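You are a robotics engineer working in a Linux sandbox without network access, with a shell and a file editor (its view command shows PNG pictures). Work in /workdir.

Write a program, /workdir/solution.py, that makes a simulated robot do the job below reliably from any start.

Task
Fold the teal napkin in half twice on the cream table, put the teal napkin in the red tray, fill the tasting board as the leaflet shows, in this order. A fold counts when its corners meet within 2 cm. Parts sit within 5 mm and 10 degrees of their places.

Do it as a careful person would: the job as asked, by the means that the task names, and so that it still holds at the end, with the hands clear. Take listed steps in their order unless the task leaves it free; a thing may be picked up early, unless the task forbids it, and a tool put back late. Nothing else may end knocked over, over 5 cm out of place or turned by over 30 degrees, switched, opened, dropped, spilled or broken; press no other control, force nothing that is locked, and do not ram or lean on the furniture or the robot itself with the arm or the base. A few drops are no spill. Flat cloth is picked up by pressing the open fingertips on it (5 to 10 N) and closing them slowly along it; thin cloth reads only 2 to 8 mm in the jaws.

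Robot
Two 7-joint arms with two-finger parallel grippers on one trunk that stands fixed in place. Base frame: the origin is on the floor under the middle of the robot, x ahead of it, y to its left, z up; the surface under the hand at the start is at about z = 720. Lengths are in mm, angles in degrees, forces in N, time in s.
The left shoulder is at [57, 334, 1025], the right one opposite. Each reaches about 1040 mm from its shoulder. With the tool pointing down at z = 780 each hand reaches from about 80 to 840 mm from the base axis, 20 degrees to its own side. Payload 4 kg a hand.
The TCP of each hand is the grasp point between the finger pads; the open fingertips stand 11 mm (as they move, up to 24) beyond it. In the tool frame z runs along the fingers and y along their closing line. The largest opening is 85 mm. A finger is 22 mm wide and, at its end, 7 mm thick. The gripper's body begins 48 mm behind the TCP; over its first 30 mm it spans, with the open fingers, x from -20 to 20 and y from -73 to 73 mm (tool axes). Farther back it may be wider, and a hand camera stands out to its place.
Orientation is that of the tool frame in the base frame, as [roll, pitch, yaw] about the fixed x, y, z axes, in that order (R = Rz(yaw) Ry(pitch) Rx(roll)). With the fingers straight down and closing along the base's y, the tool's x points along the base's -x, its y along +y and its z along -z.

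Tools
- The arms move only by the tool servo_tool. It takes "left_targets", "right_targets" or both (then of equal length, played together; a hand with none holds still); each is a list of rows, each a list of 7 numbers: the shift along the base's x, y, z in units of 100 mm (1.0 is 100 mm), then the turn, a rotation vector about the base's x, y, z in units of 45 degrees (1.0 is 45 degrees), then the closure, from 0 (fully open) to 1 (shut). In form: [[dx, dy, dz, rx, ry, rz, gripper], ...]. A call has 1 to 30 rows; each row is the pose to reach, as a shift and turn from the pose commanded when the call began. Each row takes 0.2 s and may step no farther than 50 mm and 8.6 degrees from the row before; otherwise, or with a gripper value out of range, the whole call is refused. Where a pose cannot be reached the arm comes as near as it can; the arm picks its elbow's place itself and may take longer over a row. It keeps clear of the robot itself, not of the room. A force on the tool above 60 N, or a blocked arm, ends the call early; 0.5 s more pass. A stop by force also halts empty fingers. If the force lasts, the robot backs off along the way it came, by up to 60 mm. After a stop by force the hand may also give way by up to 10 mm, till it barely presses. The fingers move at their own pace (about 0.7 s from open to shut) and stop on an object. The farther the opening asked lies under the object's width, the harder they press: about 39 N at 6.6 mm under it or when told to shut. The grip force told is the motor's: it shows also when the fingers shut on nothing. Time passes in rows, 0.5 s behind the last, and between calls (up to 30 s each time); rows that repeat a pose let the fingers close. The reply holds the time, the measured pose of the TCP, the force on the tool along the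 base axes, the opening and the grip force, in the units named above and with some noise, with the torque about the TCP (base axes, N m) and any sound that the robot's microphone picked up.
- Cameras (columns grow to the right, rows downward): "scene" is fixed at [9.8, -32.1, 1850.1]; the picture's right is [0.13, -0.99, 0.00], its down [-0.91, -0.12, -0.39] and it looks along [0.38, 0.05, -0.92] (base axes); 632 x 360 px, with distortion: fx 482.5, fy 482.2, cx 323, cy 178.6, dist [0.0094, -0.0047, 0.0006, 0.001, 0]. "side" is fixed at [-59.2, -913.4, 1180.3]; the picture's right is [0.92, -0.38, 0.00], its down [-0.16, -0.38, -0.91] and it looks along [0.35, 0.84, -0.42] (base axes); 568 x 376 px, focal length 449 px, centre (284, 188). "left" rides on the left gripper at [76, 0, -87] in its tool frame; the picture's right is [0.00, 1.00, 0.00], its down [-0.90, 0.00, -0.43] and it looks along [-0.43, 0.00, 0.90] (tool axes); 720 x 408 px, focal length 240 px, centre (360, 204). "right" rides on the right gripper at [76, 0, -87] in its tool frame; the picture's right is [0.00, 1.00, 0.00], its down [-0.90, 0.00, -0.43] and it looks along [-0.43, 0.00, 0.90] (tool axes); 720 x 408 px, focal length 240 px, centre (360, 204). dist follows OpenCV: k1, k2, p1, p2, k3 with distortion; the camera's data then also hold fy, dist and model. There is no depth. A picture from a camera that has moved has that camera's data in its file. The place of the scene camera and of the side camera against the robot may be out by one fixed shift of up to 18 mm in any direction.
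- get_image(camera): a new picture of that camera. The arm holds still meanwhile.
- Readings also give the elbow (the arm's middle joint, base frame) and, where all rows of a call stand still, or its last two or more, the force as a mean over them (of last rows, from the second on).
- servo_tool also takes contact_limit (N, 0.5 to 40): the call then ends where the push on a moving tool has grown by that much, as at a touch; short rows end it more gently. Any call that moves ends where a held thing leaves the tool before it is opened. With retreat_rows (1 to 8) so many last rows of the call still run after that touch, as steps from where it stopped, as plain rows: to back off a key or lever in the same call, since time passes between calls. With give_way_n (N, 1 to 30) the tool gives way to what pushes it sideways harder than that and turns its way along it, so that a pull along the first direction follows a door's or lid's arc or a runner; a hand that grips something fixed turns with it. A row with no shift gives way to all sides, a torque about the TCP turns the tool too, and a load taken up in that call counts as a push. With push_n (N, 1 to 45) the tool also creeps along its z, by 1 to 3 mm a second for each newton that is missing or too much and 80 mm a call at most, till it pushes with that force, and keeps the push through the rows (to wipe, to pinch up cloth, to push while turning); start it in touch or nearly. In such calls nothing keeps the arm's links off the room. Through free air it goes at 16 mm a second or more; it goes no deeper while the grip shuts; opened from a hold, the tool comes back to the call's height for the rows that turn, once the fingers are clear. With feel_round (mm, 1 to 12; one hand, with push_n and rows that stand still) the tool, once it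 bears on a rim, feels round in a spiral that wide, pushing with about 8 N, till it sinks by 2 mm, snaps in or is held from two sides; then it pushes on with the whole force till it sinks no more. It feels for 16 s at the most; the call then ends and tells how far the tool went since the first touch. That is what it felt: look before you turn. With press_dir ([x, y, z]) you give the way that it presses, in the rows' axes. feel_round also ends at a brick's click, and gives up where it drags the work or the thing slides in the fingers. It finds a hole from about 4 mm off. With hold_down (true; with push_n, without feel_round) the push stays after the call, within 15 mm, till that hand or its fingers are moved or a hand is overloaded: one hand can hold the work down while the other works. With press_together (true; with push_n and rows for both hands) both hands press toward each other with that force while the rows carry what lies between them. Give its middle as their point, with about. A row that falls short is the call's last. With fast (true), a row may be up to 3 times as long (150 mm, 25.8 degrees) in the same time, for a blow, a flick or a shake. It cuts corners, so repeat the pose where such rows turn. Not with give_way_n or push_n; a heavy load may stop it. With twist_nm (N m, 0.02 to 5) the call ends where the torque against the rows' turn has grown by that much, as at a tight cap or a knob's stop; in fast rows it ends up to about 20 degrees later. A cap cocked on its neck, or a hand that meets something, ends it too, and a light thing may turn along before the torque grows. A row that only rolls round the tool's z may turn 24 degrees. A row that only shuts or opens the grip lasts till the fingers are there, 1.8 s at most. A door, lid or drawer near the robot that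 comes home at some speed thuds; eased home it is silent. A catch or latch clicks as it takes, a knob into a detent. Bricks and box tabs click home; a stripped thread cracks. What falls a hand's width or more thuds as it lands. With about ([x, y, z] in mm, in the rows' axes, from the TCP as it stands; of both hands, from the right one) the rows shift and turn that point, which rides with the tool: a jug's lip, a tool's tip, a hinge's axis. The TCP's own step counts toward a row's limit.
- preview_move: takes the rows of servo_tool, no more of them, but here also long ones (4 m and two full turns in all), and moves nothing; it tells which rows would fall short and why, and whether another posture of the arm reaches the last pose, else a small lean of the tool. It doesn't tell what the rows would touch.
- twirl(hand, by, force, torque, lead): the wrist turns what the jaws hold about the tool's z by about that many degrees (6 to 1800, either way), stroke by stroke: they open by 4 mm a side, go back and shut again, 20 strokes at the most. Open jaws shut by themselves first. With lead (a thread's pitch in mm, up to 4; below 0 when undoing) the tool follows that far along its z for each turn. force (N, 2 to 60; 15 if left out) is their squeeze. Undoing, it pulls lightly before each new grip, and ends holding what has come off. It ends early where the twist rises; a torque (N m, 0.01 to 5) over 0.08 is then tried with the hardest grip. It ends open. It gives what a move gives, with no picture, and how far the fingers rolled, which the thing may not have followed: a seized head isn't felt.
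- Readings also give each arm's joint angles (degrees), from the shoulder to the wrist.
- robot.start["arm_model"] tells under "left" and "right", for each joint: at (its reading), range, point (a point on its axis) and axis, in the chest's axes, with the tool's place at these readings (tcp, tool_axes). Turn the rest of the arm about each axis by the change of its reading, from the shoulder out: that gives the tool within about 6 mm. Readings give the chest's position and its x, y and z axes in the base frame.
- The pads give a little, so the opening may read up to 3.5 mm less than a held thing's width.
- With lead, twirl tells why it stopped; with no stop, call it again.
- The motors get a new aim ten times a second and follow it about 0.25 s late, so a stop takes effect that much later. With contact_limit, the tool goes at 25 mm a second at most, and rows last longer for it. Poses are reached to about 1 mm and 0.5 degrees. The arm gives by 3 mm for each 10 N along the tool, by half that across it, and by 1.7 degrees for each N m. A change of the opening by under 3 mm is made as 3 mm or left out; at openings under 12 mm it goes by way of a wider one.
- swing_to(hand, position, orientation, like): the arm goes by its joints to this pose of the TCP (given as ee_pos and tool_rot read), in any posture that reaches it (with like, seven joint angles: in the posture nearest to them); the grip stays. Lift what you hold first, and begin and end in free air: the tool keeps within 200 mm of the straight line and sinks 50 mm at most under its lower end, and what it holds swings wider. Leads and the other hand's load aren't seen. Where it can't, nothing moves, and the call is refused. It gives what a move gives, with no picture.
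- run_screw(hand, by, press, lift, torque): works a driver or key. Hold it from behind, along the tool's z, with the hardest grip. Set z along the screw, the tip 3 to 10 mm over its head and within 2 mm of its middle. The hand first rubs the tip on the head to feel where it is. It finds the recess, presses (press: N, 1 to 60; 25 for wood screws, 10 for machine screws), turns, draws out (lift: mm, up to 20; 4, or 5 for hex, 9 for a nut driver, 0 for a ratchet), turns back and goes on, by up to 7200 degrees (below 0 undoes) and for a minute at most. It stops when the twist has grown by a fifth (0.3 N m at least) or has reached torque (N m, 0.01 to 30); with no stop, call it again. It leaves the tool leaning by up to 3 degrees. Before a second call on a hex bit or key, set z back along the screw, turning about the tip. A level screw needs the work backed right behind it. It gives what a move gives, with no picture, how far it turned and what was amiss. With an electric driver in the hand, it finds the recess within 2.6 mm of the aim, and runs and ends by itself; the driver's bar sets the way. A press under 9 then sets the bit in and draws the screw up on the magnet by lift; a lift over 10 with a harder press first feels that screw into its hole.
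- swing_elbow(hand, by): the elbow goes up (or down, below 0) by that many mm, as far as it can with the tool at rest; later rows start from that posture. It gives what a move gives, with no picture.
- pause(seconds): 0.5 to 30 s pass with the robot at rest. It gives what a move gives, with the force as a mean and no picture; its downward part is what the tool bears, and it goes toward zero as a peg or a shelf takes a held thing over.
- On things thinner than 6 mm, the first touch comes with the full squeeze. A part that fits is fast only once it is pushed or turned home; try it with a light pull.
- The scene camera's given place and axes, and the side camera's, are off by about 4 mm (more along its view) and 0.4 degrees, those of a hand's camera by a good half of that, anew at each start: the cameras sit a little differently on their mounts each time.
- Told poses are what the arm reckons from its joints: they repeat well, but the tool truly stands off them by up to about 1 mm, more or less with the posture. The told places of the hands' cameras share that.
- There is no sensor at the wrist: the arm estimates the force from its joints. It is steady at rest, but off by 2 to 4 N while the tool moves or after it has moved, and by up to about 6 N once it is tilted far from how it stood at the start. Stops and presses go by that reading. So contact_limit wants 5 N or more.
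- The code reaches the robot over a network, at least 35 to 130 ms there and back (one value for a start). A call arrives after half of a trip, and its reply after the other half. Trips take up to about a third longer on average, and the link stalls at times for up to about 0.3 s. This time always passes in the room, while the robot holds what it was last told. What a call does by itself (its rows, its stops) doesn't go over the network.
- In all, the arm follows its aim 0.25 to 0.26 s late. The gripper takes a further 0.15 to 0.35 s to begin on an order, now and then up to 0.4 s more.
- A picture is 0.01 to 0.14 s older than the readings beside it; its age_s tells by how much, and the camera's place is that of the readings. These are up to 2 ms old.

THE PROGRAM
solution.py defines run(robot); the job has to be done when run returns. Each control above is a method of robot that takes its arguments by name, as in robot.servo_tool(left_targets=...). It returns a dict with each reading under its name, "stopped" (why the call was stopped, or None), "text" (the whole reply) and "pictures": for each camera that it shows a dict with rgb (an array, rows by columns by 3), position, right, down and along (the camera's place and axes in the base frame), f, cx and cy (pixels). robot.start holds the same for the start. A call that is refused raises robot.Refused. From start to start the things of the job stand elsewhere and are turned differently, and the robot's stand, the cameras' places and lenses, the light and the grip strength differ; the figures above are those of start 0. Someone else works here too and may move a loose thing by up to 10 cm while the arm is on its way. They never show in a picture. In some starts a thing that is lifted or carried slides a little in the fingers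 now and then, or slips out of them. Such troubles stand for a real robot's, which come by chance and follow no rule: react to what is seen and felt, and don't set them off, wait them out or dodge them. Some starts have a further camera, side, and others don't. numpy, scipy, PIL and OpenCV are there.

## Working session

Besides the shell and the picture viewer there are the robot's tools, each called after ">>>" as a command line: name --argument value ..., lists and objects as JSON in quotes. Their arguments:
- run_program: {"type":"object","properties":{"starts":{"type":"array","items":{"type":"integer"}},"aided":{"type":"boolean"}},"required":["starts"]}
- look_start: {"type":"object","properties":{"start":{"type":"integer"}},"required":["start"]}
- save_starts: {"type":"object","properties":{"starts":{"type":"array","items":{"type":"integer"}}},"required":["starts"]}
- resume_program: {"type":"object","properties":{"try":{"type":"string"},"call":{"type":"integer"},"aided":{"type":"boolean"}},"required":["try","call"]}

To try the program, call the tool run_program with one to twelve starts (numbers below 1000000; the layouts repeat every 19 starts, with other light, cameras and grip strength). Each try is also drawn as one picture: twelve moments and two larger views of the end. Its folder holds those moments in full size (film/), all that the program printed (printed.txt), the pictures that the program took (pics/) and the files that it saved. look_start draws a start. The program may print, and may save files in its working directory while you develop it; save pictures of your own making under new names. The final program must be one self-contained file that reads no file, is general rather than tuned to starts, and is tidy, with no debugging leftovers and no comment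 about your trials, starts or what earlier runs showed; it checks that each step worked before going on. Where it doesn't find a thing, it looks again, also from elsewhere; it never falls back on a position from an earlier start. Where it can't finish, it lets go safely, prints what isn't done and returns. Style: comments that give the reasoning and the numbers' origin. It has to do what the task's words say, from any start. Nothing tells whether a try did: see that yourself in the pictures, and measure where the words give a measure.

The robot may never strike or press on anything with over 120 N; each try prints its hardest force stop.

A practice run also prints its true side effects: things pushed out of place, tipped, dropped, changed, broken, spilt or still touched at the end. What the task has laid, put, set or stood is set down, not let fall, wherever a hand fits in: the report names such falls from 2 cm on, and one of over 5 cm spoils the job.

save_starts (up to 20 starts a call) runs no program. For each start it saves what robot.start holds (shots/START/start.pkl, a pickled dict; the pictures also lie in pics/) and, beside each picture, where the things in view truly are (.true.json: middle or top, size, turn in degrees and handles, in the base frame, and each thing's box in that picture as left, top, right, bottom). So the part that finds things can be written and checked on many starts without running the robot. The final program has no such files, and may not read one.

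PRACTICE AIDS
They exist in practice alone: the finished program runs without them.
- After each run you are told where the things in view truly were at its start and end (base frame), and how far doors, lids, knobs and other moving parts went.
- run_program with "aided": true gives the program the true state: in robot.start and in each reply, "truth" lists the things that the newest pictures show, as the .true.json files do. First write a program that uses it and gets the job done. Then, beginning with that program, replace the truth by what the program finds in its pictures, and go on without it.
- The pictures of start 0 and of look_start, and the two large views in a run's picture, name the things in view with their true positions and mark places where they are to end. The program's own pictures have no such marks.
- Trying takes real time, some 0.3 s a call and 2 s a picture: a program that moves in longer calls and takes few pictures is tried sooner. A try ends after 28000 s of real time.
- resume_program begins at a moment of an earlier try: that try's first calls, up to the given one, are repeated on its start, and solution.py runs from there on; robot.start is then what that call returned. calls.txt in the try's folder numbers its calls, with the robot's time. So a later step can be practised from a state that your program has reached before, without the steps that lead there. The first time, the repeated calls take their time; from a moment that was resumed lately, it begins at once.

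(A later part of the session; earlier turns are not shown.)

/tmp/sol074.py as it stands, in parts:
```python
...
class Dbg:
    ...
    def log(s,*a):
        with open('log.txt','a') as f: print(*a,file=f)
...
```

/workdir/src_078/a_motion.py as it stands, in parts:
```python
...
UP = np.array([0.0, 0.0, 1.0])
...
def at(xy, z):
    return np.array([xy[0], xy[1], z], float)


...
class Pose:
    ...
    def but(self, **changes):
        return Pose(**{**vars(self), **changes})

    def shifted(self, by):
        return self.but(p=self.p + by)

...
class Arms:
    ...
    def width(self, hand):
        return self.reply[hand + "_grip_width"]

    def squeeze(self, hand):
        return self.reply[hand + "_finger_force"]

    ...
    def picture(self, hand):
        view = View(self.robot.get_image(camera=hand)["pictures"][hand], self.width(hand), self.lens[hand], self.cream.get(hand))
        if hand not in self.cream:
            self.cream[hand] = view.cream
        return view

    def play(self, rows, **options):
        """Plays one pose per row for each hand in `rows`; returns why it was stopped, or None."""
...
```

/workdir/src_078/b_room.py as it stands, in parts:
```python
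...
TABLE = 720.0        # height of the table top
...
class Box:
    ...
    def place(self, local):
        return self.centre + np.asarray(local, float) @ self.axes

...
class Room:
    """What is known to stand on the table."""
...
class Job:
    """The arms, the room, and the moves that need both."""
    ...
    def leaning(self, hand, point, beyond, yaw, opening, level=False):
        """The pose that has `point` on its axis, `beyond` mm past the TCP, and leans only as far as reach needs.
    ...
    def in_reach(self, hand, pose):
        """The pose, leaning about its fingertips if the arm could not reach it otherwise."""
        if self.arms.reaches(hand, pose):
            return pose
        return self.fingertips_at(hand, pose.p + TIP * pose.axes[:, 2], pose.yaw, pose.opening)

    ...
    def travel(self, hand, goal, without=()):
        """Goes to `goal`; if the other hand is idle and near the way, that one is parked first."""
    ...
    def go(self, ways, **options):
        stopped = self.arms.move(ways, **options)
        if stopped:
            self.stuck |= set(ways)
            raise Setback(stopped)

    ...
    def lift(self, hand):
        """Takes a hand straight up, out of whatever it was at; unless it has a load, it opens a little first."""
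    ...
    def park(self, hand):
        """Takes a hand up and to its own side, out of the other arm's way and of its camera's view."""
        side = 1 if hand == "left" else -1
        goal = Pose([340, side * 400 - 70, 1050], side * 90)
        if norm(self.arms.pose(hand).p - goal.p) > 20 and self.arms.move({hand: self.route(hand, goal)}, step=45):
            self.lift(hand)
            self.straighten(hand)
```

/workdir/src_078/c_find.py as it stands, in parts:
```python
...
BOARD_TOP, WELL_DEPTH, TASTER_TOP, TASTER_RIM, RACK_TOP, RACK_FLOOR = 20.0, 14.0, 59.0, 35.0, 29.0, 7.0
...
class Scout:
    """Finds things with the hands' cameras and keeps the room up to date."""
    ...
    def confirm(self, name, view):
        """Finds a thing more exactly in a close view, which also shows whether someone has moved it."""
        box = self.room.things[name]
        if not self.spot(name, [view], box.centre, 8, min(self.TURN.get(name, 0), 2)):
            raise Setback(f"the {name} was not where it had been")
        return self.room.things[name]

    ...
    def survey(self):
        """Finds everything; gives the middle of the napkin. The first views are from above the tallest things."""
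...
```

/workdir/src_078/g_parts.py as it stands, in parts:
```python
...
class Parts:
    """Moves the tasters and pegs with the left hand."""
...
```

```bash
cd /workdir; for f in runs/0[4-7]*/log.txt; do awk -v f=$f '/AIM wafer/{w=1;next} w&&/gripped/{for(i=1;i<=NF;i++) if($i=="w") printf "%s/%s ", $(i+1), $(i+2); w=0; n++} END{if(n) print f}' $f; done | tail -90; sed -n 1,14p src/c_find.py; sed -n 140,260p src/a_motion.py
```

```text
8.5/5.8 8.5/5.8 8.5/5.0 runs/044_start1919/log.txt
8.4/6.0 8.4/7.6 6.8/12.9 runs/044_start1920/log.txt
8.4/6.9 8.4/8.5 6.1/16.8 runs/044_start1921/log.txt
8.4/6.5 8.4/6.3 8.4/7.2 runs/044_start1922/log.txt
8.5/5.2 7.5/12.5 8.2/10.0 runs/044_start1923/log.txt
8.3/6.2 8.3/6.5 8.3/6.4 runs/044_start1924/log.txt
8.7/4.6 8.7/4.8 8.7/4.6 runs/044_start1925/log.txt
8.3/6.0 8.3/6.5 8.3/7.4 runs/044_start1926/log.txt
8.4/5.3 8.8/4.6 8.8/4.0 runs/044_start1927/log.txt
8.3/6.5 8.3/6.6 8.3/6.8 runs/044_start1928/log.txt
8.4/6.1 8.4/6.2 8.4/5.5 runs/044_start1929/log.txt
8.4/5.3 7.2/13.7 6.8/12.5 runs/044_start1930/log.txt
6.8/13.5 7.1/15.1 8.3/7.0 runs/064_start3831/log.txt
7.7/11.1 runs/064_start3832/log.txt
8.4/6.3 6.8/12.6 8.4/7.5 runs/064_start3833/log.txt
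8.5/5.9 7.6/13.2 8.8/3.9 runs/068_start3850/log.txt
6.2/14.7 6.6/14.7 6.6/13.3 runs/068_start3851/log.txt
8.4/5.3 8.4/5.1 7.6/11.6 runs/068_start3852/log.txt
8.4/6.4 6.4/16.0 7.2/13.2 runs/068_start3853/log.txt
8.3/5.1 8.3/5.8 7.3/11.2 runs/068_start3854/log.txt
8.3/5.4 8.3/6.0 7.7/12.9 runs/068_start3855/log.txt
8.4/5.7 6.6/13.5 8.4/6.1 runs/068_start3856/log.txt
8.4/6.2 6.1/15.7 6.7/15.3 runs/068_start3857/log.txt
8.5/6.3 7.1/14.6 8.5/4.9 runs/068_start3858/log.txt
8.4/6.3 7.1/12.6 8.4/5.8 runs/068_start3859/log.txt
8.4/5.9 7.1/13.4 8.4/5.7 runs/068_start3861/log.txt
7.1/11.9 8.8/4.9 runs/071_start1950/log.txt
8.9/4.6 8.9/5.0 8.9/4.4 runs/071_start1951/log.txt
8.6/6.1 6.2/14.7 7.0/13.8 runs/071_start1952/log.txt
8.8/4.8 8.8/3.2 runs/071_start1953/log.txt
7.2/14.9 7.2/13.5 runs/071_start1954/log.txt
8.7/4.3 8.5/4.9 runs/071_start1955/log.txt
8.5/6.3 6.5/16.2 6.5/13.8 runs/071_start1956/log.txt
9.0/5.0 9.0/4.1 8.0/10.2 runs/071_start1957/log.txt
7.9/11.5 7.9/11.4 8.4/5.5 runs/071_start1958/log.txt
7.2/14.6 6.8/11.7 8.4/5.4 runs/071_start1959/log.txt
8.3/5.9 7.2/13.0 runs/071_start1960/log.txt
8.4/5.7 7.3/13.5 8.4/6.7 runs/071_start1961/log.txt
8.4/6.7 8.4/6.9 runs/073_start1962/log.txt
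8.5/5.2 8.5/6.2 8.8/4.9 8.8/4.4 7.5/13.6 7.2/14.7 8.8/4.4 runs/073_start1963/log.txt
8.8/4.6 8.8/4.3 7.9/9.5 runs/073_start1964/log.txt
8.4/5.2 7.2/13.3 8.8/4.6 8.8/4.8 runs/073_start1965/log.txt
8.1/10.0 8.7/4.1 8.7/3.7 8.7/3.4 runs/073_start1966/log.txt
7.5/12.3 6.8/12.4 7.5/12.7 8.3/4.5 8.3/4.6 runs/073_start1967/log.txt
8.4/5.5 7.2/12.6 8.0/4.7 8.4/4.9 7.2/14.5 6.8/15.4 8.0/3.3 8.0/3.4 7.6/4.5 6.4/18.1 7.2/3.6 6.4/14.5 6.4/15.2 runs/073_start1969/log.txt
8.8/3.7 8.8/4.1 8.8/3.2 runs/073_start1971/log.txt
9.0/4.4 9.0/4.5 9.0/4.1 9.0/3.7 runs/073_start1972/log.txt
7.6/9.8 7.9/11.7 7.6/10.6 runs/074_start3864/log.txt
8.5/6.9 7.2/13.1 8.8/4.4 runs/074_start3865/log.txt
7.0/13.8 8.3/5.4 8.3/6.9 runs/074_start3866/log.txt
8.0/10.2 8.4/3.8 8.8/5.0 8.8/4.2 runs/074_start3867/log.txt
8.8/4.6 8.8/4.7 8.8/4.2 runs/074_start3870/log.txt
8.4/5.5 8.4/6.6 7.7/12.4 7.3/11.4 8.8/3.8 runs/074_start3872/log.txt
8.8/3.1 8.8/3.1 8.8/3.2 runs/074_start3873/log.txt
8.4/6.5 6.8/12.6 7.2/14.5 runs/078_start3876/log.txt
8.2/5.7 7.6/13.5 8.2/4.3 8.2/6.4 7.6/11.9 7.6/13.7 8.9/4.1 8.2/5.4 8.2/5.8 8.2/5.8 runs/078_start3877/log.txt
8.0/9.3 8.8/4.3 8.8/3.5 runs/078_start3880/log.txt
7.1/11.9 8.4/5.2 8.4/6.0 runs/078_start3881/log.txt
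6.4/16.4 6.7/16.4 6.7/13.2 runs/078_start3882/log.txt
8.3/5.9 7.3/14.7 8.3/6.0 runs/078_start3883/log.txt
8.2/7.3 6.9/15.8 5.6/21.7 7.3/3.0 7.6/3.3 8.2/6.4 runs/078_start3884/log.txt
7.6/12.3 7.6/10.3 8.3/5.0 runs/078_start3885/log.txt


# ------------------------------------------------------------------ models
# A model lists groups of points, in the thing's own axes and from the table up, with the shade that each group shows.
# The sizes were measured in pictures of the parts.

BOARD_TOP, WELL_DEPTH, TASTER_TOP, TASTER_RIM, RACK_TOP, RACK_FLOOR = 20.0, 14.0, 59.0, 35.0, 29.0, 7.0
WELLS = dict(zip(FLAVOURS, [(-8, 88), (-8, 8), (-8, -72)]))
HOLES = {(30, 108): "number", (30, 54): "spoon", (30, -26): "spoon", (30, -106): "spoon"}
# A peg has a round stem and a head of some thickness and width; end and bore are the radii of its lower end and of its
# hole. A wafer is brittle, so it gets a light grip.
Peg = namedtuple("Peg", "length stem thickness width end bore squeeze_to depth")
PEGS = {"number": Peg(88, 9, 9, 28, 3.2, 5.0, 2.0, 14.0), "spoon": Peg(88, 6, 3, 18, 0.0, 3.9, 0.0, 14.0),
        "wafer": Peg(70, 10, 10, 10, 3.2, 5.5, 7.0, 23.0)}
    def overreach(self, hand, pose):
        """The vector by which the wrist would have to lie beyond its range."""
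        arm = self.extension(hand, pose)
        return unit(arm) * (norm(arm) - np.clip(norm(arm), *self.WRIST_RANGE))

    def wrist_bend(self, hand, pose):
        """The angle between the forearm and the tool when the elbow is up."""
        arm = self.extension(hand, pose)
        way, length = unit(arm), np.clip(norm(arm), *self.WRIST_RANGE)
        along = (length ** 2 + self.FOREARM ** 2 - self.UPPER_ARM ** 2) / (2 * length * self.FOREARM)
        forearm = along * way + np.sqrt(1 - along ** 2) * unit(way * way[2] - UP)
        return float(np.degrees(np.arccos(forearm @ pose.axes[:, 2])))

    def reaches(self, hand, pose):
        return not self.overreach(hand, pose).any() and self.wrist_bend(hand, pose) < 110   # that joint ends at 117

    def middle_yaw(self, hand, place):
        """The yaw at which the last joint is in the middle of its range: the camera then faces the shoulder."""
        return bearing(place[:2] - self.SHOULDER[hand][:2]) + (180.0 if hand == "left" else -180.0)

    def unwrap_yaw(self, hand):
        joint = self.reply[hand + "_joint angles"][6]
        middle = self.middle_yaw(hand, np.array(self.reply[hand + "_ee_pos"]))
        self.yaw[hand] = middle - joint if hand == "left" else middle + joint

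    def allowed_yaw(self, hand, place, yaw, period=360.0, near=None):
        """Of the yaws that equal `yaw` up to `period`, the one nearest to `near` that the last joint has room for."""
        middle = self.middle_yaw(hand, place)
        near = self.yaw[hand] if near is None else near
        options = middle + wrap(yaw - middle, period) + period * np.arange(-180 // period - 1, 180 // period + 2)
        return float(min(options, key=lambda y: abs(y - near) + 100 * max(abs(y - middle) - 160, 0)))

    def call(self, tool, **arguments):
        try:
            self.reply = getattr(self.robot, tool)(**arguments)
        except self.robot.Refused as why:
            raise Setback(f"the robot refused a move: {why}") from None
        return self.reply

    def picture(self, hand):
        view = View(self.robot.get_image(camera=hand)["pictures"][hand], self.width(hand), self.lens[hand], self.cream.get(hand))
        if hand not in self.cream:
            self.cream[hand] = view.cream
        return view

    def play(self, rows, **options):
        """Plays one pose per row for each hand in `rows`; returns why it was stopped, or None."""
        base = {hand: self.pose(hand) for hand in rows}
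        count = len(next(iter(rows.values())))
        first = 0
        while first < count:
            # A call takes 30 rows, and its turns must stay under half a revolution to be unambiguous.
            last = first + 1
            while last < min(first + 30, count) and all(abs(rows[h][last].yaw - base[h].yaw) < 150 for h in rows):
                last += 1
            targets = {}
            for hand, poses in rows.items():
                targets[hand + "_targets"] = [self._row(base[hand], pose) for pose in poses[first:last]]
                base[hand] = poses[last - 1]
                self.yaw[hand], self.opening[hand] = base[hand].yaw, base[hand].opening
            stopped = self.call("servo_tool", **targets, **options)["stopped"]
            if stopped:
                return stopped
            if not options and any(norm(self.pose(hand).p - base[hand].p) > 12 for hand in rows):
                return "the arm fell short of its aim"
            first = last
        return None

    @staticmethod
    def _row(base, pose):
        turn = Rotation.from_matrix(pose.axes @ base.axes.T).as_rotvec(degrees=True)
        closure = np.clip(1 - pose.opening / FULL_OPEN, 0, 1)
        return [float(v) for v in (*(pose.p - base.p) / 100, *turn / 45, closure)]

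    def move(self, ways, step=40.0, rest=0, again=True, **options):
        """Moves each hand in `ways` through its poses in straight lines, `step` mm a row, then rests some rows."""
        ways = {hand: way if isinstance(way, list) else [way] for hand, way in ways.items()}
        now = {hand: self.pose(hand) for hand in ways}
        rows = {hand: [] for hand in ways}
        for goals in zip(*ways.values()):
            goals = dict(zip(ways, goals))
            count = 1
            for hand, goal in goals.items():
                turn = np.hypot(goal.yaw - now[hand].yaw, norm(goal.lean - now[hand].lean))
                count = max(count, int(np.ceil(norm(goal.p - now[hand].p) / step)), int(np.ceil(turn / 7.5)))
            for hand, goal in goals.items():
                rows[hand] += [now[hand].towards(goal, (i + 1) / count) for i in range(count)]
            now = goals
        stopped = self.play({hand: poses + poses[-1:] * rest for hand, poses in rows.items()}, **options)
        if stopped and again and any(words in self.reply["text"] for words in ("would meet", "at its end")):
            # The elbows drift as the hands turn. At their highest, each is on its own side and the wrists are least bent.
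            for hand in HANDS:
                self.call("swing_elbow", hand=hand, by=300)
            now = {hand: self.pose(hand) for hand in rows}
            reached = np.argmin(np.sum([[norm(pose.p - now[hand].p) + abs(pose.yaw - now[hand].yaw) for pose in rows[hand]]
                                        for hand in rows], axis=0))
            return self.move({hand: poses[reached:] for hand, poses in rows.items()}, step, rest, False, **options)
        return stopped


# ------------------------------------------------------------------ vision

# Each colour's middle and spread in `tint`, as red less green, blue less green, and green.
COLOURS = {
    "table": ((0.0, -0.02, -0.1), (0.05, 0.07, 0.6)),
    "white": ((-0.04, 0.17, -0.1), (0.06, 0.1, 0.5)),
    "wood": ((0.26, -0.24, -0.6), (0.14, 0.15, 0.9)),
    "red": ((0.9, 0.07, -1.1), (0.42, 0.25, 1.4)),
    "vanilla": ((0.0, -0.06, 0.0), (0.05, 0.09, 0.4)),
    "strawberry": ((0.3, 0.19, -0.25), (0.17, 0.1, 0.5)),
    "chocolate": ((0.24, -0.03, -1.05), (0.15, 0.1, 0.5)),
    "cup": ((-0.03, 0.15, -0.2), (0.08, 0.11, 0.7)),
    "yellow band": ((0.17, -1.0, -0.3), (0.16, 0.55, 0.8)),
    "pink band": ((0.7, 0.42, -0.7), (0.35, 0.22, 0.9)),
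    "number": ((0.45, -0.65, -0.4), (0.22, 0.35, 0.6)),
    "wafer": ((0.2, -0.4, -0.5), (0.15, 0.22, 1.0)),
    "spoon": ((-0.8, 0.12, -0.3), (0.45, 0.3, 0.9)),
}


class View:
```

```bash
cd /workdir; ls runs/078_start3884; grep -n -i "broke\|wafer" runs/078_start3884/printed.txt | head; sed -n 358,366p runs/078_start3884/calls.txt | cut -c1-600; sed -n 386,392p runs/078_start3884/calls.txt | cut -c1-400; grep -l -i "broke" runs/*/*.txt | head -20
```

```text
calls.txt
film
film.png
log.txt
pics
printed.txt
solution.py
358 809.2 s servo_tool
359 810.5 s servo_tool
360 810.6 s get_image
361 812.6 s servo_tool
362 812.6 s get_image
363 813.9 s servo_tool
364 815.8 s servo_tool
365 817.2 s servo_tool
366 818.4 s servo_tool
386 847.2 s get_image
387 853.2 s servo_tool
388 854.1 s servo_tool
389 856.3 s servo_tool
390 858.5 s servo_tool
391 859.6 s servo_tool
392 861.1 s servo_tool
```

```bash
cd /workdir; cat > exp/e21.py <<'E'
Arms=X
def run(robot):
    job=Job(Arms(robot),Room()); scout=Scout(job); parts=Parts(job,scout); a=job.arms
    scout.survey(); job.park('right'); log('surveyed',a.reply['clock'],time.strftime("%H:%M:%S"))
    P={'A':[7]*4,'B':[13,13,13,7,7,7,7],'C':[14,14,14,11,11,7.5,7.5,7.5],'D':[11,11,11,7.5,7.5,7.5,7.5]}
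    for slot in (40,80):
        def grip():
            rack=job.room.things['rack']; foot=at(rack.place((0,slot)),TABLE+RACK_FLOOR)
            return job.leaning('left',foot+66*UP,0,rack.yaw+90,28.0,level=True)
        job.travel('left',job.in_reach('left',grip().shifted(110*UP))); scout.confirm('rack',a.picture('left'))
        pose=grip(); job.go({'left':pose.shifted(32*UP)},step=30); job.go({'left':pose},step=5,contact_limit=10)
        for rep in range(2):
            for k in 'BCDA':
                a.play({'left':[pose.but(opening=o) for o in P[k]]})
                log(slot,k,a.width('left'),a.squeeze('left'),a.reply['clock'])
                a.play({'left':[pose.but(opening=28.)]*2})
        job.lift('left')
    log('end',a.reply['clock'],time.strftime("%H:%M:%S"))
E
./build.sh common e21; cat exp/e18.py; sed -n 1,153p src/d_outline.py
```

```text
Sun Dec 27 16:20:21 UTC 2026
run0=run; Arms=X
Dbg.now=lambda s:time.strftime('%M:%S')
def jog(s):
    box,o=s.folded(); sx=box.axes[0]; r=-box.axes[1]; c=dbg.own()[:,:2]
    A=c[np.argmin(c@sx)]; B=c[np.argmax(c@sx)]; a=(B-A)@sx; b=(B-A)@r
    log('JOG a',round(a),'b',round(b))
    if a<9 or a>45: return False
    c1=A+4*sx-10*r; c2=A+(a+12)*sx+np.clip(b-4,2,8)*r
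    d=unit(c2-c1); t=perp(d)*np.sign(perp(d)@r); w=norm(c2-c1)
    mid=(c1+c2)/2+11*t
    pose=s.pinch_pose('right',mid,bearing(d)+90,w)
    tips=pose.p+tip_reach(w)*pose.axes[:,2]; pose.lean=pose.lean+4*t+1.5*d; pose.p=tips-tip_reach(w)*pose.axes[:,2]
    s.job.travel('right',pose.shifted(40*UP)); now=s.touch('right',pose); dbg.truth('jog0','right')
    close=(a-3)/(d@sx)
    s.press({'right':[now.but(opening=w-close*p) for p in (0,0,0.33,0.67,1,1)]},6.0); dbg.truth('jog1','right')
    s.job.go({'right':s.arms.pose('right').shifted(40*UP)},step=15); dbg.truth('jog2','right')
    return True
def fold_twice(s):
    corners=s.spread(); dbg.log('FLAT',s.arms.reply['clock'],dbg.now()); dbg.cap=480
    s.score(corners); s.first_fold(s.spread()); s.turn_lengthwise(); s.second_fold()
    for i in range(2):
        if not jog(s) or s.arms.reply['clock']>540: break
    box,o=s.folded(); raise Limit()
Napkin.fold_twice=fold_twice
def run(robot):
    k=start_no(); dbg.cap=340; dbg.V=dict(napkin=1,board=0,abort=k%2,force=1); log('V',dbg.V)
    try: run0(robot)
    except Limit: log('LIMIT')


# ------------------------------------------------------------------ napkin

SIDE = 310.0          # the napkin's edge
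STAND = (150.0, 740.0)   # x and z of the front edge of the robot's own stand
PINCH_FORCE = 8.0     # within the 5 to 10 N that pick cloth up
PINCH_OPENING = 46.0  # flat cloth needs this much room between the fingers to buckle into a ridge
FOLD_OPENING = 48.0   # enough to raise two layers; with more room they buckle beside the middle
RIDGE = 33.0          # the width of cloth that stands up in a ridge
HEM_DEPTH = 15.0      # pinch this far in from a hem: half a finger's width and 4 mm
FREE_CORNER = (33.0, PINCH_OPENING)   # depth along the bisector and opening at which both fingertips stand on cloth
HEAP_CORNER = (18.0, 34.0)            # the same for a corner of the heap, where other layers begin close behind it
PATIENCE = 4000.0     # seconds after which spreading is given up: time for about six rounds of spreading and folding
LAYER = 0.7           # what each thickness of cloth adds to the reading of the shut jaws


def shortest_hem(corners):
    return min(norm(a.p - b.p) for a, b in zip(corners, corners[1:] + corners[:1]))


class Corner:
    """A convex corner of an outline: its legs' directions and straight lengths, and by how much its tip is missing."""

    def __init__(self, p, legs, lengths, blunt=0.0):
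        self.p, self.legs, self.lengths, self.blunt = p, legs, lengths, blunt
        self.inward = unit(legs[0] + legs[1])
        self.angle = float(np.degrees(np.arccos(np.clip(legs[0] @ legs[1], -1, 1))))

    def misses(self, xy):
        """By how many degrees the better leg misses a place."""
        way = unit(xy[:2] - self.p)
        return float(np.degrees(np.arccos(np.clip(max(leg @ way for leg in self.legs), -1, 1))))


class Outline:
    """The napkin as seen from above in one picture, taken as lying at height z."""

    def __init__(self, view, room, z=TABLE + 1):
        self.view, self.corners, self.points, self.area, self.whole = view, [], np.zeros((0, 2)), 0.0, False
        seen = view.clear > 0
        if "rack" in room.things:   # the spoons are teal too, and so are their pictures on the leaflet
            seen &= ~view.covered_by(room.things["rack"]) & ~view.covered_by(room.things["leaflet"], slanted=True)
        # Traced at three times the picture's size, the edge is good to a fraction of a pixel.
        teal = np.where(seen, view.teal - 0.15 * (view.logs[..., 1] < np.log(55)), 0)   # black is noisy
        large = cv2.resize(teal.astype(np.float32), None, fx=3, fy=3, interpolation=cv2.INTER_LINEAR)
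        mask = cv2.morphologyEx((large > 0.24).astype(np.uint8), cv2.MORPH_OPEN, np.ones((5, 5)))
        mask = cv2.morphologyEx(mask, cv2.MORPH_CLOSE, np.ones((5, 5)))
        contour = max(cv2.findContours(mask, cv2.RETR_EXTERNAL, cv2.CHAIN_APPROX_NONE)[0], key=cv2.contourArea, default=None)
        if contour is None or cv2.contourArea(contour) < 9 * 250:
            return
        pixels = (contour[:, 0] - 1) / 3
        places = ndimage.gaussian_filter1d(view.on_plane(pixels, z), 1.5, axis=0, mode="wrap")
        # At a spacing of 1 mm an index is a length.
        run = np.concatenate([[0], np.cumsum(np.linalg.norm(np.diff(places, axis=0), axis=1))])
        along = np.arange(0, min(run[-1], 4000))
        self.points = np.stack([np.interp(along, run, places[:, k]) for k in (0, 1)], 1)
        inside = ndimage.binary_erosion(seen, iterations=3)[tuple(np.round(pixels[:, ::-1]).astype(int).T)]
        self.real = np.interp(along, run, inside) > 0.99   # False where the view ends rather than the napkin
        moments = cv2.moments(self.points.astype(np.float32))
        self.area, self.whole = moments["m00"], bool(self.real.all())
        self.centre = np.array([moments["m10"], moments["m01"]]) / self.area
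        self.corners = self._find_corners(20, 4)
        # Where a tip is curled up, the corner shows only in the longer straight hems that lead to it.
        for corner in self._find_corners(50, 18):
            near = [c for c in self.corners if norm(c.p - corner.p) < 30]
            if corner.angle < 108 and min(corner.lengths) > 65 and all(c.angle > 105 for c in near):
                self.corners = [c for c in self.corners if c not in near] + [corner]

    def _find_corners(self, leg, skip):
        """The corners between legs of at least that length, which are taken to begin `skip` mm from the tip."""
        points, count, corners = self.points, len(self.points), []
        back, ahead = np.roll(points, leg, 0) - points, np.roll(points, -leg, 0) - points
        winding = np.sign(np.sum(points[:, 0] * np.roll(points[:, 1], -1) - points[:, 1] * np.roll(points[:, 0], -1)))
        cross = winding * (ahead[:, 0] * back[:, 1] - ahead[:, 1] * back[:, 0])
        angle = np.degrees(np.arctan2(cross, np.sum(ahead * back, 1))) % 360
        lowest = ndimage.minimum_filter1d(angle + 1e-6 * np.arange(count), leg + 1, mode="wrap")
        for i in np.flatnonzero((angle < 140) & (angle + 1e-6 * np.arange(count) <= lowest)):
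            if not self.real[np.arange(i - leg, i + leg) % count].all():
                continue
            lines, lengths = [], []
            for way in (1, -1):
                run = points[(i + way * np.arange(min(330, count // 2))) % count]
                length = leg
                while length + 5 < len(run) and self.line(run[skip:length + 5])[2] < 1.8 + length / 70:
                    length += 5
                lines.append(self.line(run[skip:min(length, skip + 41)]))
                lengths.append(norm(run[min(length, len(run) - 1)] - run[0]))
            (p, u, _), (q, v, _) = lines
            crossing = p + u * ((q - p) @ perp(v)) / (u @ perp(v)) if abs(u @ perp(v)) > 0.2 else points[i]
            place = crossing if norm(crossing - points[i]) < skip + 4 else points[i]
            corners.append(Corner(place, (u, v), lengths, float(np.linalg.norm(points - place, axis=1).min())))
        return corners

    @staticmethod
    def line(run):
        """Middle, direction and largest deviation of the line through a run of points."""
        middle = run.mean(0)
        way = np.linalg.svd(run - middle, full_matrices=False)[2][0]
        way = way * np.sign(way @ (run[-1] - run[0]))
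        return middle, way, float(np.abs((run - middle) @ perp(way)).max())

    def corner_near(self, xy, within):
        near = [c for c in self.corners if norm(c.p - xy) < within]
        return min(near, key=lambda c: norm(c.p - xy) + 0.2 * abs(c.angle - 90), default=None)

    def corner_like(self, corner, within):
        """The corner that another view showed, even if the cloth has been drawn or turned a little since."""
        near = [c for c in self.corners if norm(c.p - corner.p) < (within if c.inward @ corner.inward > 0.75 else 25)]
        return min(near, key=lambda c: norm(c.p - corner.p) + 0.5 * abs(c.angle - corner.angle) - 0.3 * min(*c.lengths, 50), default=None)

    def rectangle(self):
        """The smallest rectangle round the outline."""
        centre, size, yaw = cv2.minAreaRect(self.points.astype(np.float32))
        return Box(centre, yaw, size, 0)

    def corner_of_hems(self, near, ways):
        """Where the two hems would meet that run from near a place in about those directions; None if they are not there."""
        lines, offsets = [], self.points - near
        for way in ways:
            run = self.points[(np.abs(offsets @ way - 72) < 35) & (np.abs(offsets @ perp(way)) < 32)]
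            if len(run) < 50:
                return None
            lines.append(self.line(run[np.argsort(run @ way)]))
        (p, u, _), (q, v, _) = lines
        place = p + u * ((q - p) @ perp(v)) / (u @ perp(v))
        return Corner(place, (u, v), (100, 100), float(np.linalg.norm(self.points - place, axis=1).min()))

    def square(self):
        """If the napkin lies nearly flat, its corners: near right, far right, far left, near left."""
        if not self.whole or self.area < 0.87 * SIDE ** 2:
            return None
        box, corners = self.rectangle(), []
        box = Box(box.centre, wrap(box.yaw, 90), (SIDE, SIDE), 0)
        for place in box.corners():
            corner = self.corner_near(place, 32)
            if corner is None or corner.angle > 108:   # a dog's ear has no tip to show
                corner = self.corner_of_hems(place, -np.sign(box.local(place))[:, None] * box.axes)
            if corner is None or corner.angle > 108 or corner.blunt > 17:
                return None
            corners.append(corner)
        return corners if shortest_hem(corners) > SIDE - 42 else None

    def notch(self, box):
        """The span of the step that layers out of line leave at the box's hindmost corner: their tips are that far apart."""
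        local = box.local(self.points)
        return norm(local[np.argmin(local @ heading(16))] - local[np.argmin(local @ heading(74))])

    def edge_towards(self, inside, way):
        """Where the ray from a place inside the outline leaves it."""
        offsets = self.points - inside
        on_ray = offsets[(np.abs(offsets @ perp(way)) < 6) & (offsets @ way > 0)]
        return inside + way * np.median(on_ray @ way)
```

>>> run_program --starts '[1980,1981,1982,1983]' --aided true

```text
start 1980: the program ran to its end; ended at 135 s after 67 calls; force stops 0; side effects: none; picture: runs/079_start1980/film.png
truly, at the start (base frame, mm): teal napkin middle [445.0, -61.0, 741.0], its own corners [[471.0, 35.0, 724.0], [496.0, -65.0, 721.0], [480.0, -162.0, 721.0], [361.0, -45.0, 721.0]], 24% lying open; cream table top [555.0, 0.0, 720.0], turned -90.0 degrees; red tray top [434.0, -348.0, 724.0], turned -116.0 degrees; vanilla taster middle [483.0, 348.0, 750.0], turned -89.0 degrees; wafer roll middle [597.0, 360.0, 762.0], turned -88.0 degrees; gelato spoon middle [601.0, 240.0, 771.0], turned -88.0 degrees; strawberry taster middle [472.0, 147.0, 750.0], turned 139.0 degrees; wafer roll middle [598.0, 320.0, 762.0], turned -88.0 degrees; gelato spoon middle [602.0, 200.0, 771.0], turned -88.0 degrees; chocolate taster middle [569.0, 456.0, 750.0], turned -1.0 degrees; wafer roll middle [599.0, 280.0, 762.0], turned -88.0 degrees; gelato spoon middle [603.0, 160.0, 771.0], turned -88.0 degrees; table number middle [605.0, 120.0, 771.0], turned -88.0 degrees; tasting board middle [380.0, 325.0, 730.0], turned -90.0 degrees; tasting leaflet middle [749.0, 410.0, 853.0], turned -90.0 degrees; red tray middle [434.0, -348.0, 730.0], turned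 -116.0 degrees
truly, at the end (base frame, mm): teal napkin middle [445.0, -61.0, 741.0], its own corners [[471.0, 35.0, 724.0], [496.0, -65.0, 721.0], [480.0, -162.0, 721.0], [361.0, -45.0, 721.0]], 24% lying open; cream table top [555.0, 0.0, 720.0], turned -90.0 degrees; red tray top [434.0, -348.0, 724.0], turned -116.0 degrees; vanilla taster middle [483.0, 348.0, 750.0], turned -89.0 degrees; wafer roll middle [597.0, 360.0, 762.0], turned -88.0 degrees; gelato spoon middle [601.0, 240.0, 771.0], turned -88.0 degrees; strawberry taster middle [472.0, 147.0, 750.0], turned 139.0 degrees; wafer roll middle [597.0, 321.0, 762.0], turned -89.0 degrees; gelato spoon middle [602.0, 200.0, 771.0], turned -88.0 degrees; chocolate taster middle [569.0, 456.0, 750.0], turned -1.0 degrees; wafer roll middle [599.0, 281.0, 762.0], turned -89.0 degrees; gelato spoon middle [603.0, 160.0, 771.0], turned -88.0 degrees; table number middle [605.0, 120.0, 771.0], turned -88.0 degrees; garnish rack middle [601.0, 240.0, 734.0], turned -88.0 degrees; tasting leaflet middle [749.0, 410.0, 853.0], turned -90.0 degrees; tasting board middle [380.0, 325.0, 730.0], turned -90.0 degrees

start 1981: the program ran to its end; ended at 126 s after 67 calls; force stops 0; side effects: none; picture: runs/079_start1981/film.png
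truly, at the start (base frame, mm): teal napkin middle [542.0, -125.0, 739.0], its own corners [[556.0, -10.0, 721.0], [589.0, -93.0, 721.0], [606.0, -191.0, 728.0], [436.0, -125.0, 723.0]], 23% lying open; cream table top [555.0, -50.0, 720.0], turned -90.0 degrees; red tray top [421.0, -356.0, 724.0], turned -77.0 degrees; vanilla taster middle [495.0, 397.0, 750.0], turned 45.0 degrees; wafer roll middle [604.0, 402.0, 762.0], turned -94.0 degrees; gelato spoon middle [595.0, 282.0, 771.0], turned -94.0 degrees; strawberry taster middle [423.0, 85.0, 750.0], turned -46.0 degrees; wafer roll middle [601.0, 362.0, 762.0], turned -94.0 degrees; gelato spoon middle [593.0, 242.0, 771.0], turned -94.0 degrees; chocolate taster middle [507.0, 251.0, 750.0], turned -51.0 degrees; wafer roll middle [598.0, 322.0, 762.0], turned -94.0 degrees; gelato spoon middle [590.0, 202.0, 771.0], turned -94.0 degrees; table number middle [587.0, 162.0, 771.0], turned -94.0 degrees; tasting leaflet middle [749.0, 360.0, 853.0], turned -90.0 degrees; garnish rack middle [595.0, 282.0, 734.0], turned -94.0 degrees; red tray middle [421.0, -356.0, 730.0], turned -77.0 degrees
truly, at the end (base frame, mm): teal napkin middle [542.0, -125.0, 739.0], its own corners [[556.0, -10.0, 721.0], [589.0, -93.0, 721.0], [606.0, -191.0, 728.0], [436.0, -125.0, 723.0]], 23% lying open; cream table top [555.0, -50.0, 720.0], turned -90.0 degrees; red tray top [421.0, -356.0, 724.0], turned -77.0 degrees; vanilla taster middle [495.0, 397.0, 750.0], turned 45.0 degrees; wafer roll middle [604.0, 402.0, 762.0], turned -94.0 degrees; gelato spoon middle [595.0, 282.0, 771.0], turned -94.0 degrees; strawberry taster middle [423.0, 85.0, 750.0], turned -46.0 degrees; wafer roll middle [601.0, 362.0, 762.0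], turned -97.0 degrees; gelato spoon middle [592.0, 242.0, 771.0], turned -94.0 degrees; chocolate taster middle [507.0, 251.0, 750.0], turned -51.0 degrees; wafer roll middle [598.0, 323.0, 762.0], turned -93.0 degrees; gelato spoon middle [590.0, 202.0, 771.0], turned -94.0 degrees; table number middle [587.0, 163.0, 771.0], turned -94.0 degrees; tasting leaflet middle [749.0, 360.0, 853.0], turned -90.0 degrees; garnish rack middle [595.0, 282.0, 734.0], turned -94.0 degrees; tasting board middle [380.0, 275.0, 730.0], turned -90.0 degrees

start 1982: the program ran to its end; ended at 128 s after 67 calls; force stops 0; side effects: none; picture: runs/079_start1982/film.png
truly, at the start (base frame, mm): teal napkin middle [512.0, -33.0, 739.0], its own corners [[510.0, 83.0, 721.0], [570.0, -5.0, 721.0], [580.0, -88.0, 737.0], [467.0, -85.0, 721.0]], 23% lying open; cream table top [555.0, 0.0, 720.0], turned -90.0 degrees; red tray top [622.0, -353.0, 724.0], turned -94.0 degrees; vanilla taster middle [476.0, 358.0, 750.0], turned 22.0 degrees; wafer roll middle [582.0, 487.0, 762.0], turned -84.0 degrees; gelato spoon middle [595.0, 368.0, 771.0], turned -84.0 degrees; strawberry taster middle [643.0, 97.0, 750.0], turned -72.0 degrees; wafer roll middle [586.0, 447.0, 762.0], turned -84.0 degrees; gelato spoon middle [599.0, 328.0, 771.0], turned -84.0 degrees; chocolate taster middle [529.0, 142.0, 750.0], turned -161.0 degrees; wafer roll middle [590.0, 408.0, 762.0], turned -84.0 degrees; gelato spoon middle [603.0, 288.0, 771.0], turned -84.0 degrees; table number middle [608.0, 248.0, 771.0], turned -84.0 degrees; tasting board middle [380.0, 325.0, 730.0], turned -90.0 degrees; garnish rack middle [595.0, 368.0, 734.0], turned -84.0 degrees;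 tasting leaflet middle [748.0, 409.0, 853.0], turned -90.0 degrees
truly, at the end (base frame, mm): teal napkin middle [512.0, -33.0, 739.0], its own corners [[510.0, 83.0, 721.0], [570.0, -5.0, 721.0], [580.0, -88.0, 737.0], [467.0, -85.0, 721.0]], 23% lying open; cream table top [555.0, 0.0, 720.0], turned -90.0 degrees; red tray top [622.0, -353.0, 724.0], turned -94.0 degrees; vanilla taster middle [476.0, 358.0, 750.0], turned 22.0 degrees; wafer roll middle [582.0, 487.0, 762.0], turned -84.0 degrees; gelato spoon middle [595.0, 368.0, 771.0], turned -84.0 degrees; strawberry taster middle [643.0, 97.0, 750.0], turned -72.0 degrees; wafer roll middle [587.0, 447.0, 762.0], turned -85.0 degrees; gelato spoon middle [599.0, 328.0, 771.0], turned -84.0 degrees; chocolate taster middle [529.0, 142.0, 750.0], turned -161.0 degrees; wafer roll middle [592.0, 408.0, 762.0], turned -79.0 degrees; gelato spoon middle [604.0, 288.0, 771.0], turned -84.0 degrees; table number middle [608.0, 248.0, 771.0], turned -84.0 degrees; garnish rack middle [595.0, 368.0, 734.0], turned -84.0 degrees; tasting leaflet middle [748.0, 409.0, 853.0], turned -90.0 degrees; tasting board middle [380.0, 325.0, 730.0], turned -90.0 degrees

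start 1983: the program ran to its end; ended at 126 s after 67 calls; force stops 0; side effects: none; picture: runs/079_start1983/film.png
truly, at the start (base frame, mm): teal napkin middle [458.0, -115.0, 739.0], its own corners [[509.0, -18.0, 721.0], [508.0, -132.0, 721.0], [484.0, -206.0, 722.0], [391.0, -106.0, 721.0]], 20% lying open; cream table top [555.0, -50.0, 720.0], turned -90.0 degrees; red tray top [553.0, -381.0, 724.0], turned -125.0 degrees; vanilla taster middle [553.0, 89.0, 750.0], turned -26.0 degrees; wafer roll middle [587.0, 403.0, 762.0], turned -92.0 degrees; gelato spoon middle [583.0, 283.0, 771.0], turned -92.0 degrees; strawberry taster middle [484.0, 229.0, 750.0], turned 124.0 degrees; wafer roll middle [586.0, 363.0, 762.0], turned -92.0 degrees; gelato spoon middle [582.0, 243.0, 771.0], turned -92.0 degrees; chocolate taster middle [479.0, 314.0, 750.0], turned 39.0 degrees; wafer roll middle [584.0, 323.0, 762.0], turned -92.0 degrees; gelato spoon middle [580.0, 203.0, 771.0], turned -92.0 degrees; table number middle [579.0, 163.0, 771.0], turned -92.0 degrees; garnish rack middle [583.0, 283.0, 734.0], turned -92.0 degrees; tasting leaflet middle [729.0, 333.0, 853.0], turned -89.0 degrees; tasting board middle [380.0, 275.0, 730.0], turned -90.0 degrees
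truly, at the end (base frame, mm): teal napkin middle [458.0, -115.0, 739.0], its own corners [[509.0, -18.0, 721.0], [508.0, -132.0, 721.0], [484.0, -206.0, 722.0], [391.0, -106.0, 721.0]], 20% lying open; cream table top [555.0, -50.0, 720.0], turned -90.0 degrees; red tray top [553.0, -381.0, 724.0], turned -125.0 degrees; vanilla taster middle [553.0, 89.0, 750.0], turned -26.0 degrees; wafer roll middle [587.0, 403.0, 762.0], turned -92.0 degrees; gelato spoon middle [583.0, 283.0, 771.0], turned -92.0 degrees; strawberry taster middle [484.0, 229.0, 750.0], turned 124.0 degrees; wafer roll middle [584.0, 363.0, 762.0], turned -92.0 degrees; gelato spoon middle [581.0, 243.0, 771.0], turned -92.0 degrees; chocolate taster middle [479.0, 314.0, 750.0], turned 39.0 degrees; wafer roll middle [584.0, 323.0, 762.0], turned -90.0 degrees; gelato spoon middle [580.0, 203.0, 771.0], turned -92.0 degrees; table number middle [579.0, 163.0, 771.0], turned -92.0 degrees; garnish rack middle [583.0, 283.0, 734.0], turned -92.0 degrees; tasting leaflet middle [729.0, 333.0, 853.0], turned -89.0 degrees; tasting board middle [380.0, 275.0, 730.0], turned -90.0 degrees
```

```bash
cd /workdir; for s in 1980 1981 1982 1983; do echo == $s; grep -v found runs/079_start$s/log.txt | grep "surveyed\|^end"; for k in A B C D; do echo -n "$k: "; awk -v k=$k '$2==k{printf "%s/%s ",$3,$4}' runs/079_start$s/log.txt; echo; done; done; grep -h -A4 "JOG" runs/07[67]*/log.txt | cut -c1-200 | head -70
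```

```text
== 1980
surveyed 58.9 16:22:27
end 135.2 16:23:48
A: 7.2/11.3 8.0/2.5 8.8/3.6 8.8/3.7 
B: 8.0/8.7 8.0/2.5 8.0/10.1 8.8/3.7 
C: 7.6/9.5 7.2/11.4 8.0/9.8 8.0/10.2 
D: 7.2/10.7 7.2/12.2 8.0/9.5 8.0/9.4 
== 1981
surveyed 56.7 16:22:30
end 125.5 16:23:49
A: 7.3/11.8 8.0/3.4 8.8/4.6 8.8/3.2 
B: 8.8/3.9 8.4/2.3 8.8/3.2 8.8/4.1 
C: 8.8/3.6 7.3/12.3 8.8/3.6 8.8/5.0 
D: 7.7/9.8 8.4/1.4 8.8/3.7 8.8/3.6 
== 1982
surveyed 57.6 16:22:30
end 128.4 16:23:49
A: 6.5/15.9 7.6/2.6 8.4/5.3 6.8/15.0 
B: 7.2/12.2 7.2/3.5 8.7/4.7 8.4/6.0 
C: 8.4/3.7 8.0/1.1 8.7/4.8 7.2/13.3 
D: 6.8/14.0 8.4/0.4 8.7/4.6 8.4/3.6 
== 1983
surveyed 50.8 16:22:19
end 125.4 16:23:43
A: 6.4/16.3 7.6/0.3 8.7/4.1 8.5/4.4 
B: 8.5/5.5 8.1/0.5 8.7/3.6 8.5/5.8 
C: 7.1/12.3 7.6/0.8 8.7/4.8 7.6/11.9 
D: 8.1/3.5 7.6/1.2 8.7/3.3 8.7/2.5 
JOG a 8 b 5
468.7 #207 look [[408, -145, 721], [402, -143, 728], [400, -144, 727], [400, -140, 725]] d 9 2 4 10 x 10 5 top 733.0 open 0.26
    area 0.26 True [157.5 161.9] [([398.0, 12.0], 89, [155.0, 157.0], 2), ([401.0, -143.0], 90, [157.0, 154.0], 1), ([558.0, -146.0], 89, [154.0, 157.0], 2), ([556.0, 12.0], 92, [156.0, 154.0], 2)]
LIMIT
--
JOG a 32 b 26
595.0 #250 jog0 [[385, -183, 721], [376, -156, 732], [358, -151, 720], [377, -177, 724]] d 31 22 32 10 x 42 22 top 744.0 open 0.26
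597.9 #252 jog1 [[370, -172, 721], [381, -155, 727], [371, -159, 720], [368, -169, 724]] d 21 13 11 5 x 13 19 top 754.0 open 0.26
599.2 #254 jog2 [[372, -178, 721], [375, -160, 732], [364, -157, 723], [367, -173, 724]] d 21 15 16 8 x 23 17 top 753.0 open 0.26
601.8 #256 look [[372, -178, 721], [375, -160, 732], [364, -157, 723], [367, -173, 724]] d 21 15 16 8 x 23 17 top 753.0 open 0.26
--
JOG a 61 b 100
603.2 #263 look [[413, -178, 721], [394, -172, 721], [360, -73, 723], [383, -93, 721]] d 20 105 31 90 x 118 80 top 740.0 open 0.28
    area 0.27 True [158.7 198.5] [([399.0, -17.0], 92, [19.0, 159.0], 1), ([362.0, -73.0], 96, [49.0, 58.0], 0), ([396.0, -169.0], 105, [157.0, 64.0], 0), ([552.0, -189.0], 84, [154.0, 138.0], 2), ([5
LIMIT
--
JOG a 28 b 18
619.5 #262 jog0 [[419, -248, 721], [392, -236, 724], [387, -237, 720], [389, -238, 720]] d 30 6 2 32 x 34 5 top 742.0 open 0.27
622.6 #264 jog1 [[421, -248, 721], [404, -237, 725], [401, -239, 720], [402, -240, 720]] d 21 6 1 21 x 22 6 top 741.0 open 0.26
624.4 #266 jog2 [[422, -249, 721], [396, -239, 731], [394, -241, 728], [396, -240, 727]] d 30 4 2 28 x 30 4 top 743.0 open 0.26
626.5 #268 look [[422, -249, 721], [396, -239, 731], [394, -241, 728], [396, -240, 727]] d 30 4 2 28 x 30 4 top 743.0 open 0.26
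```

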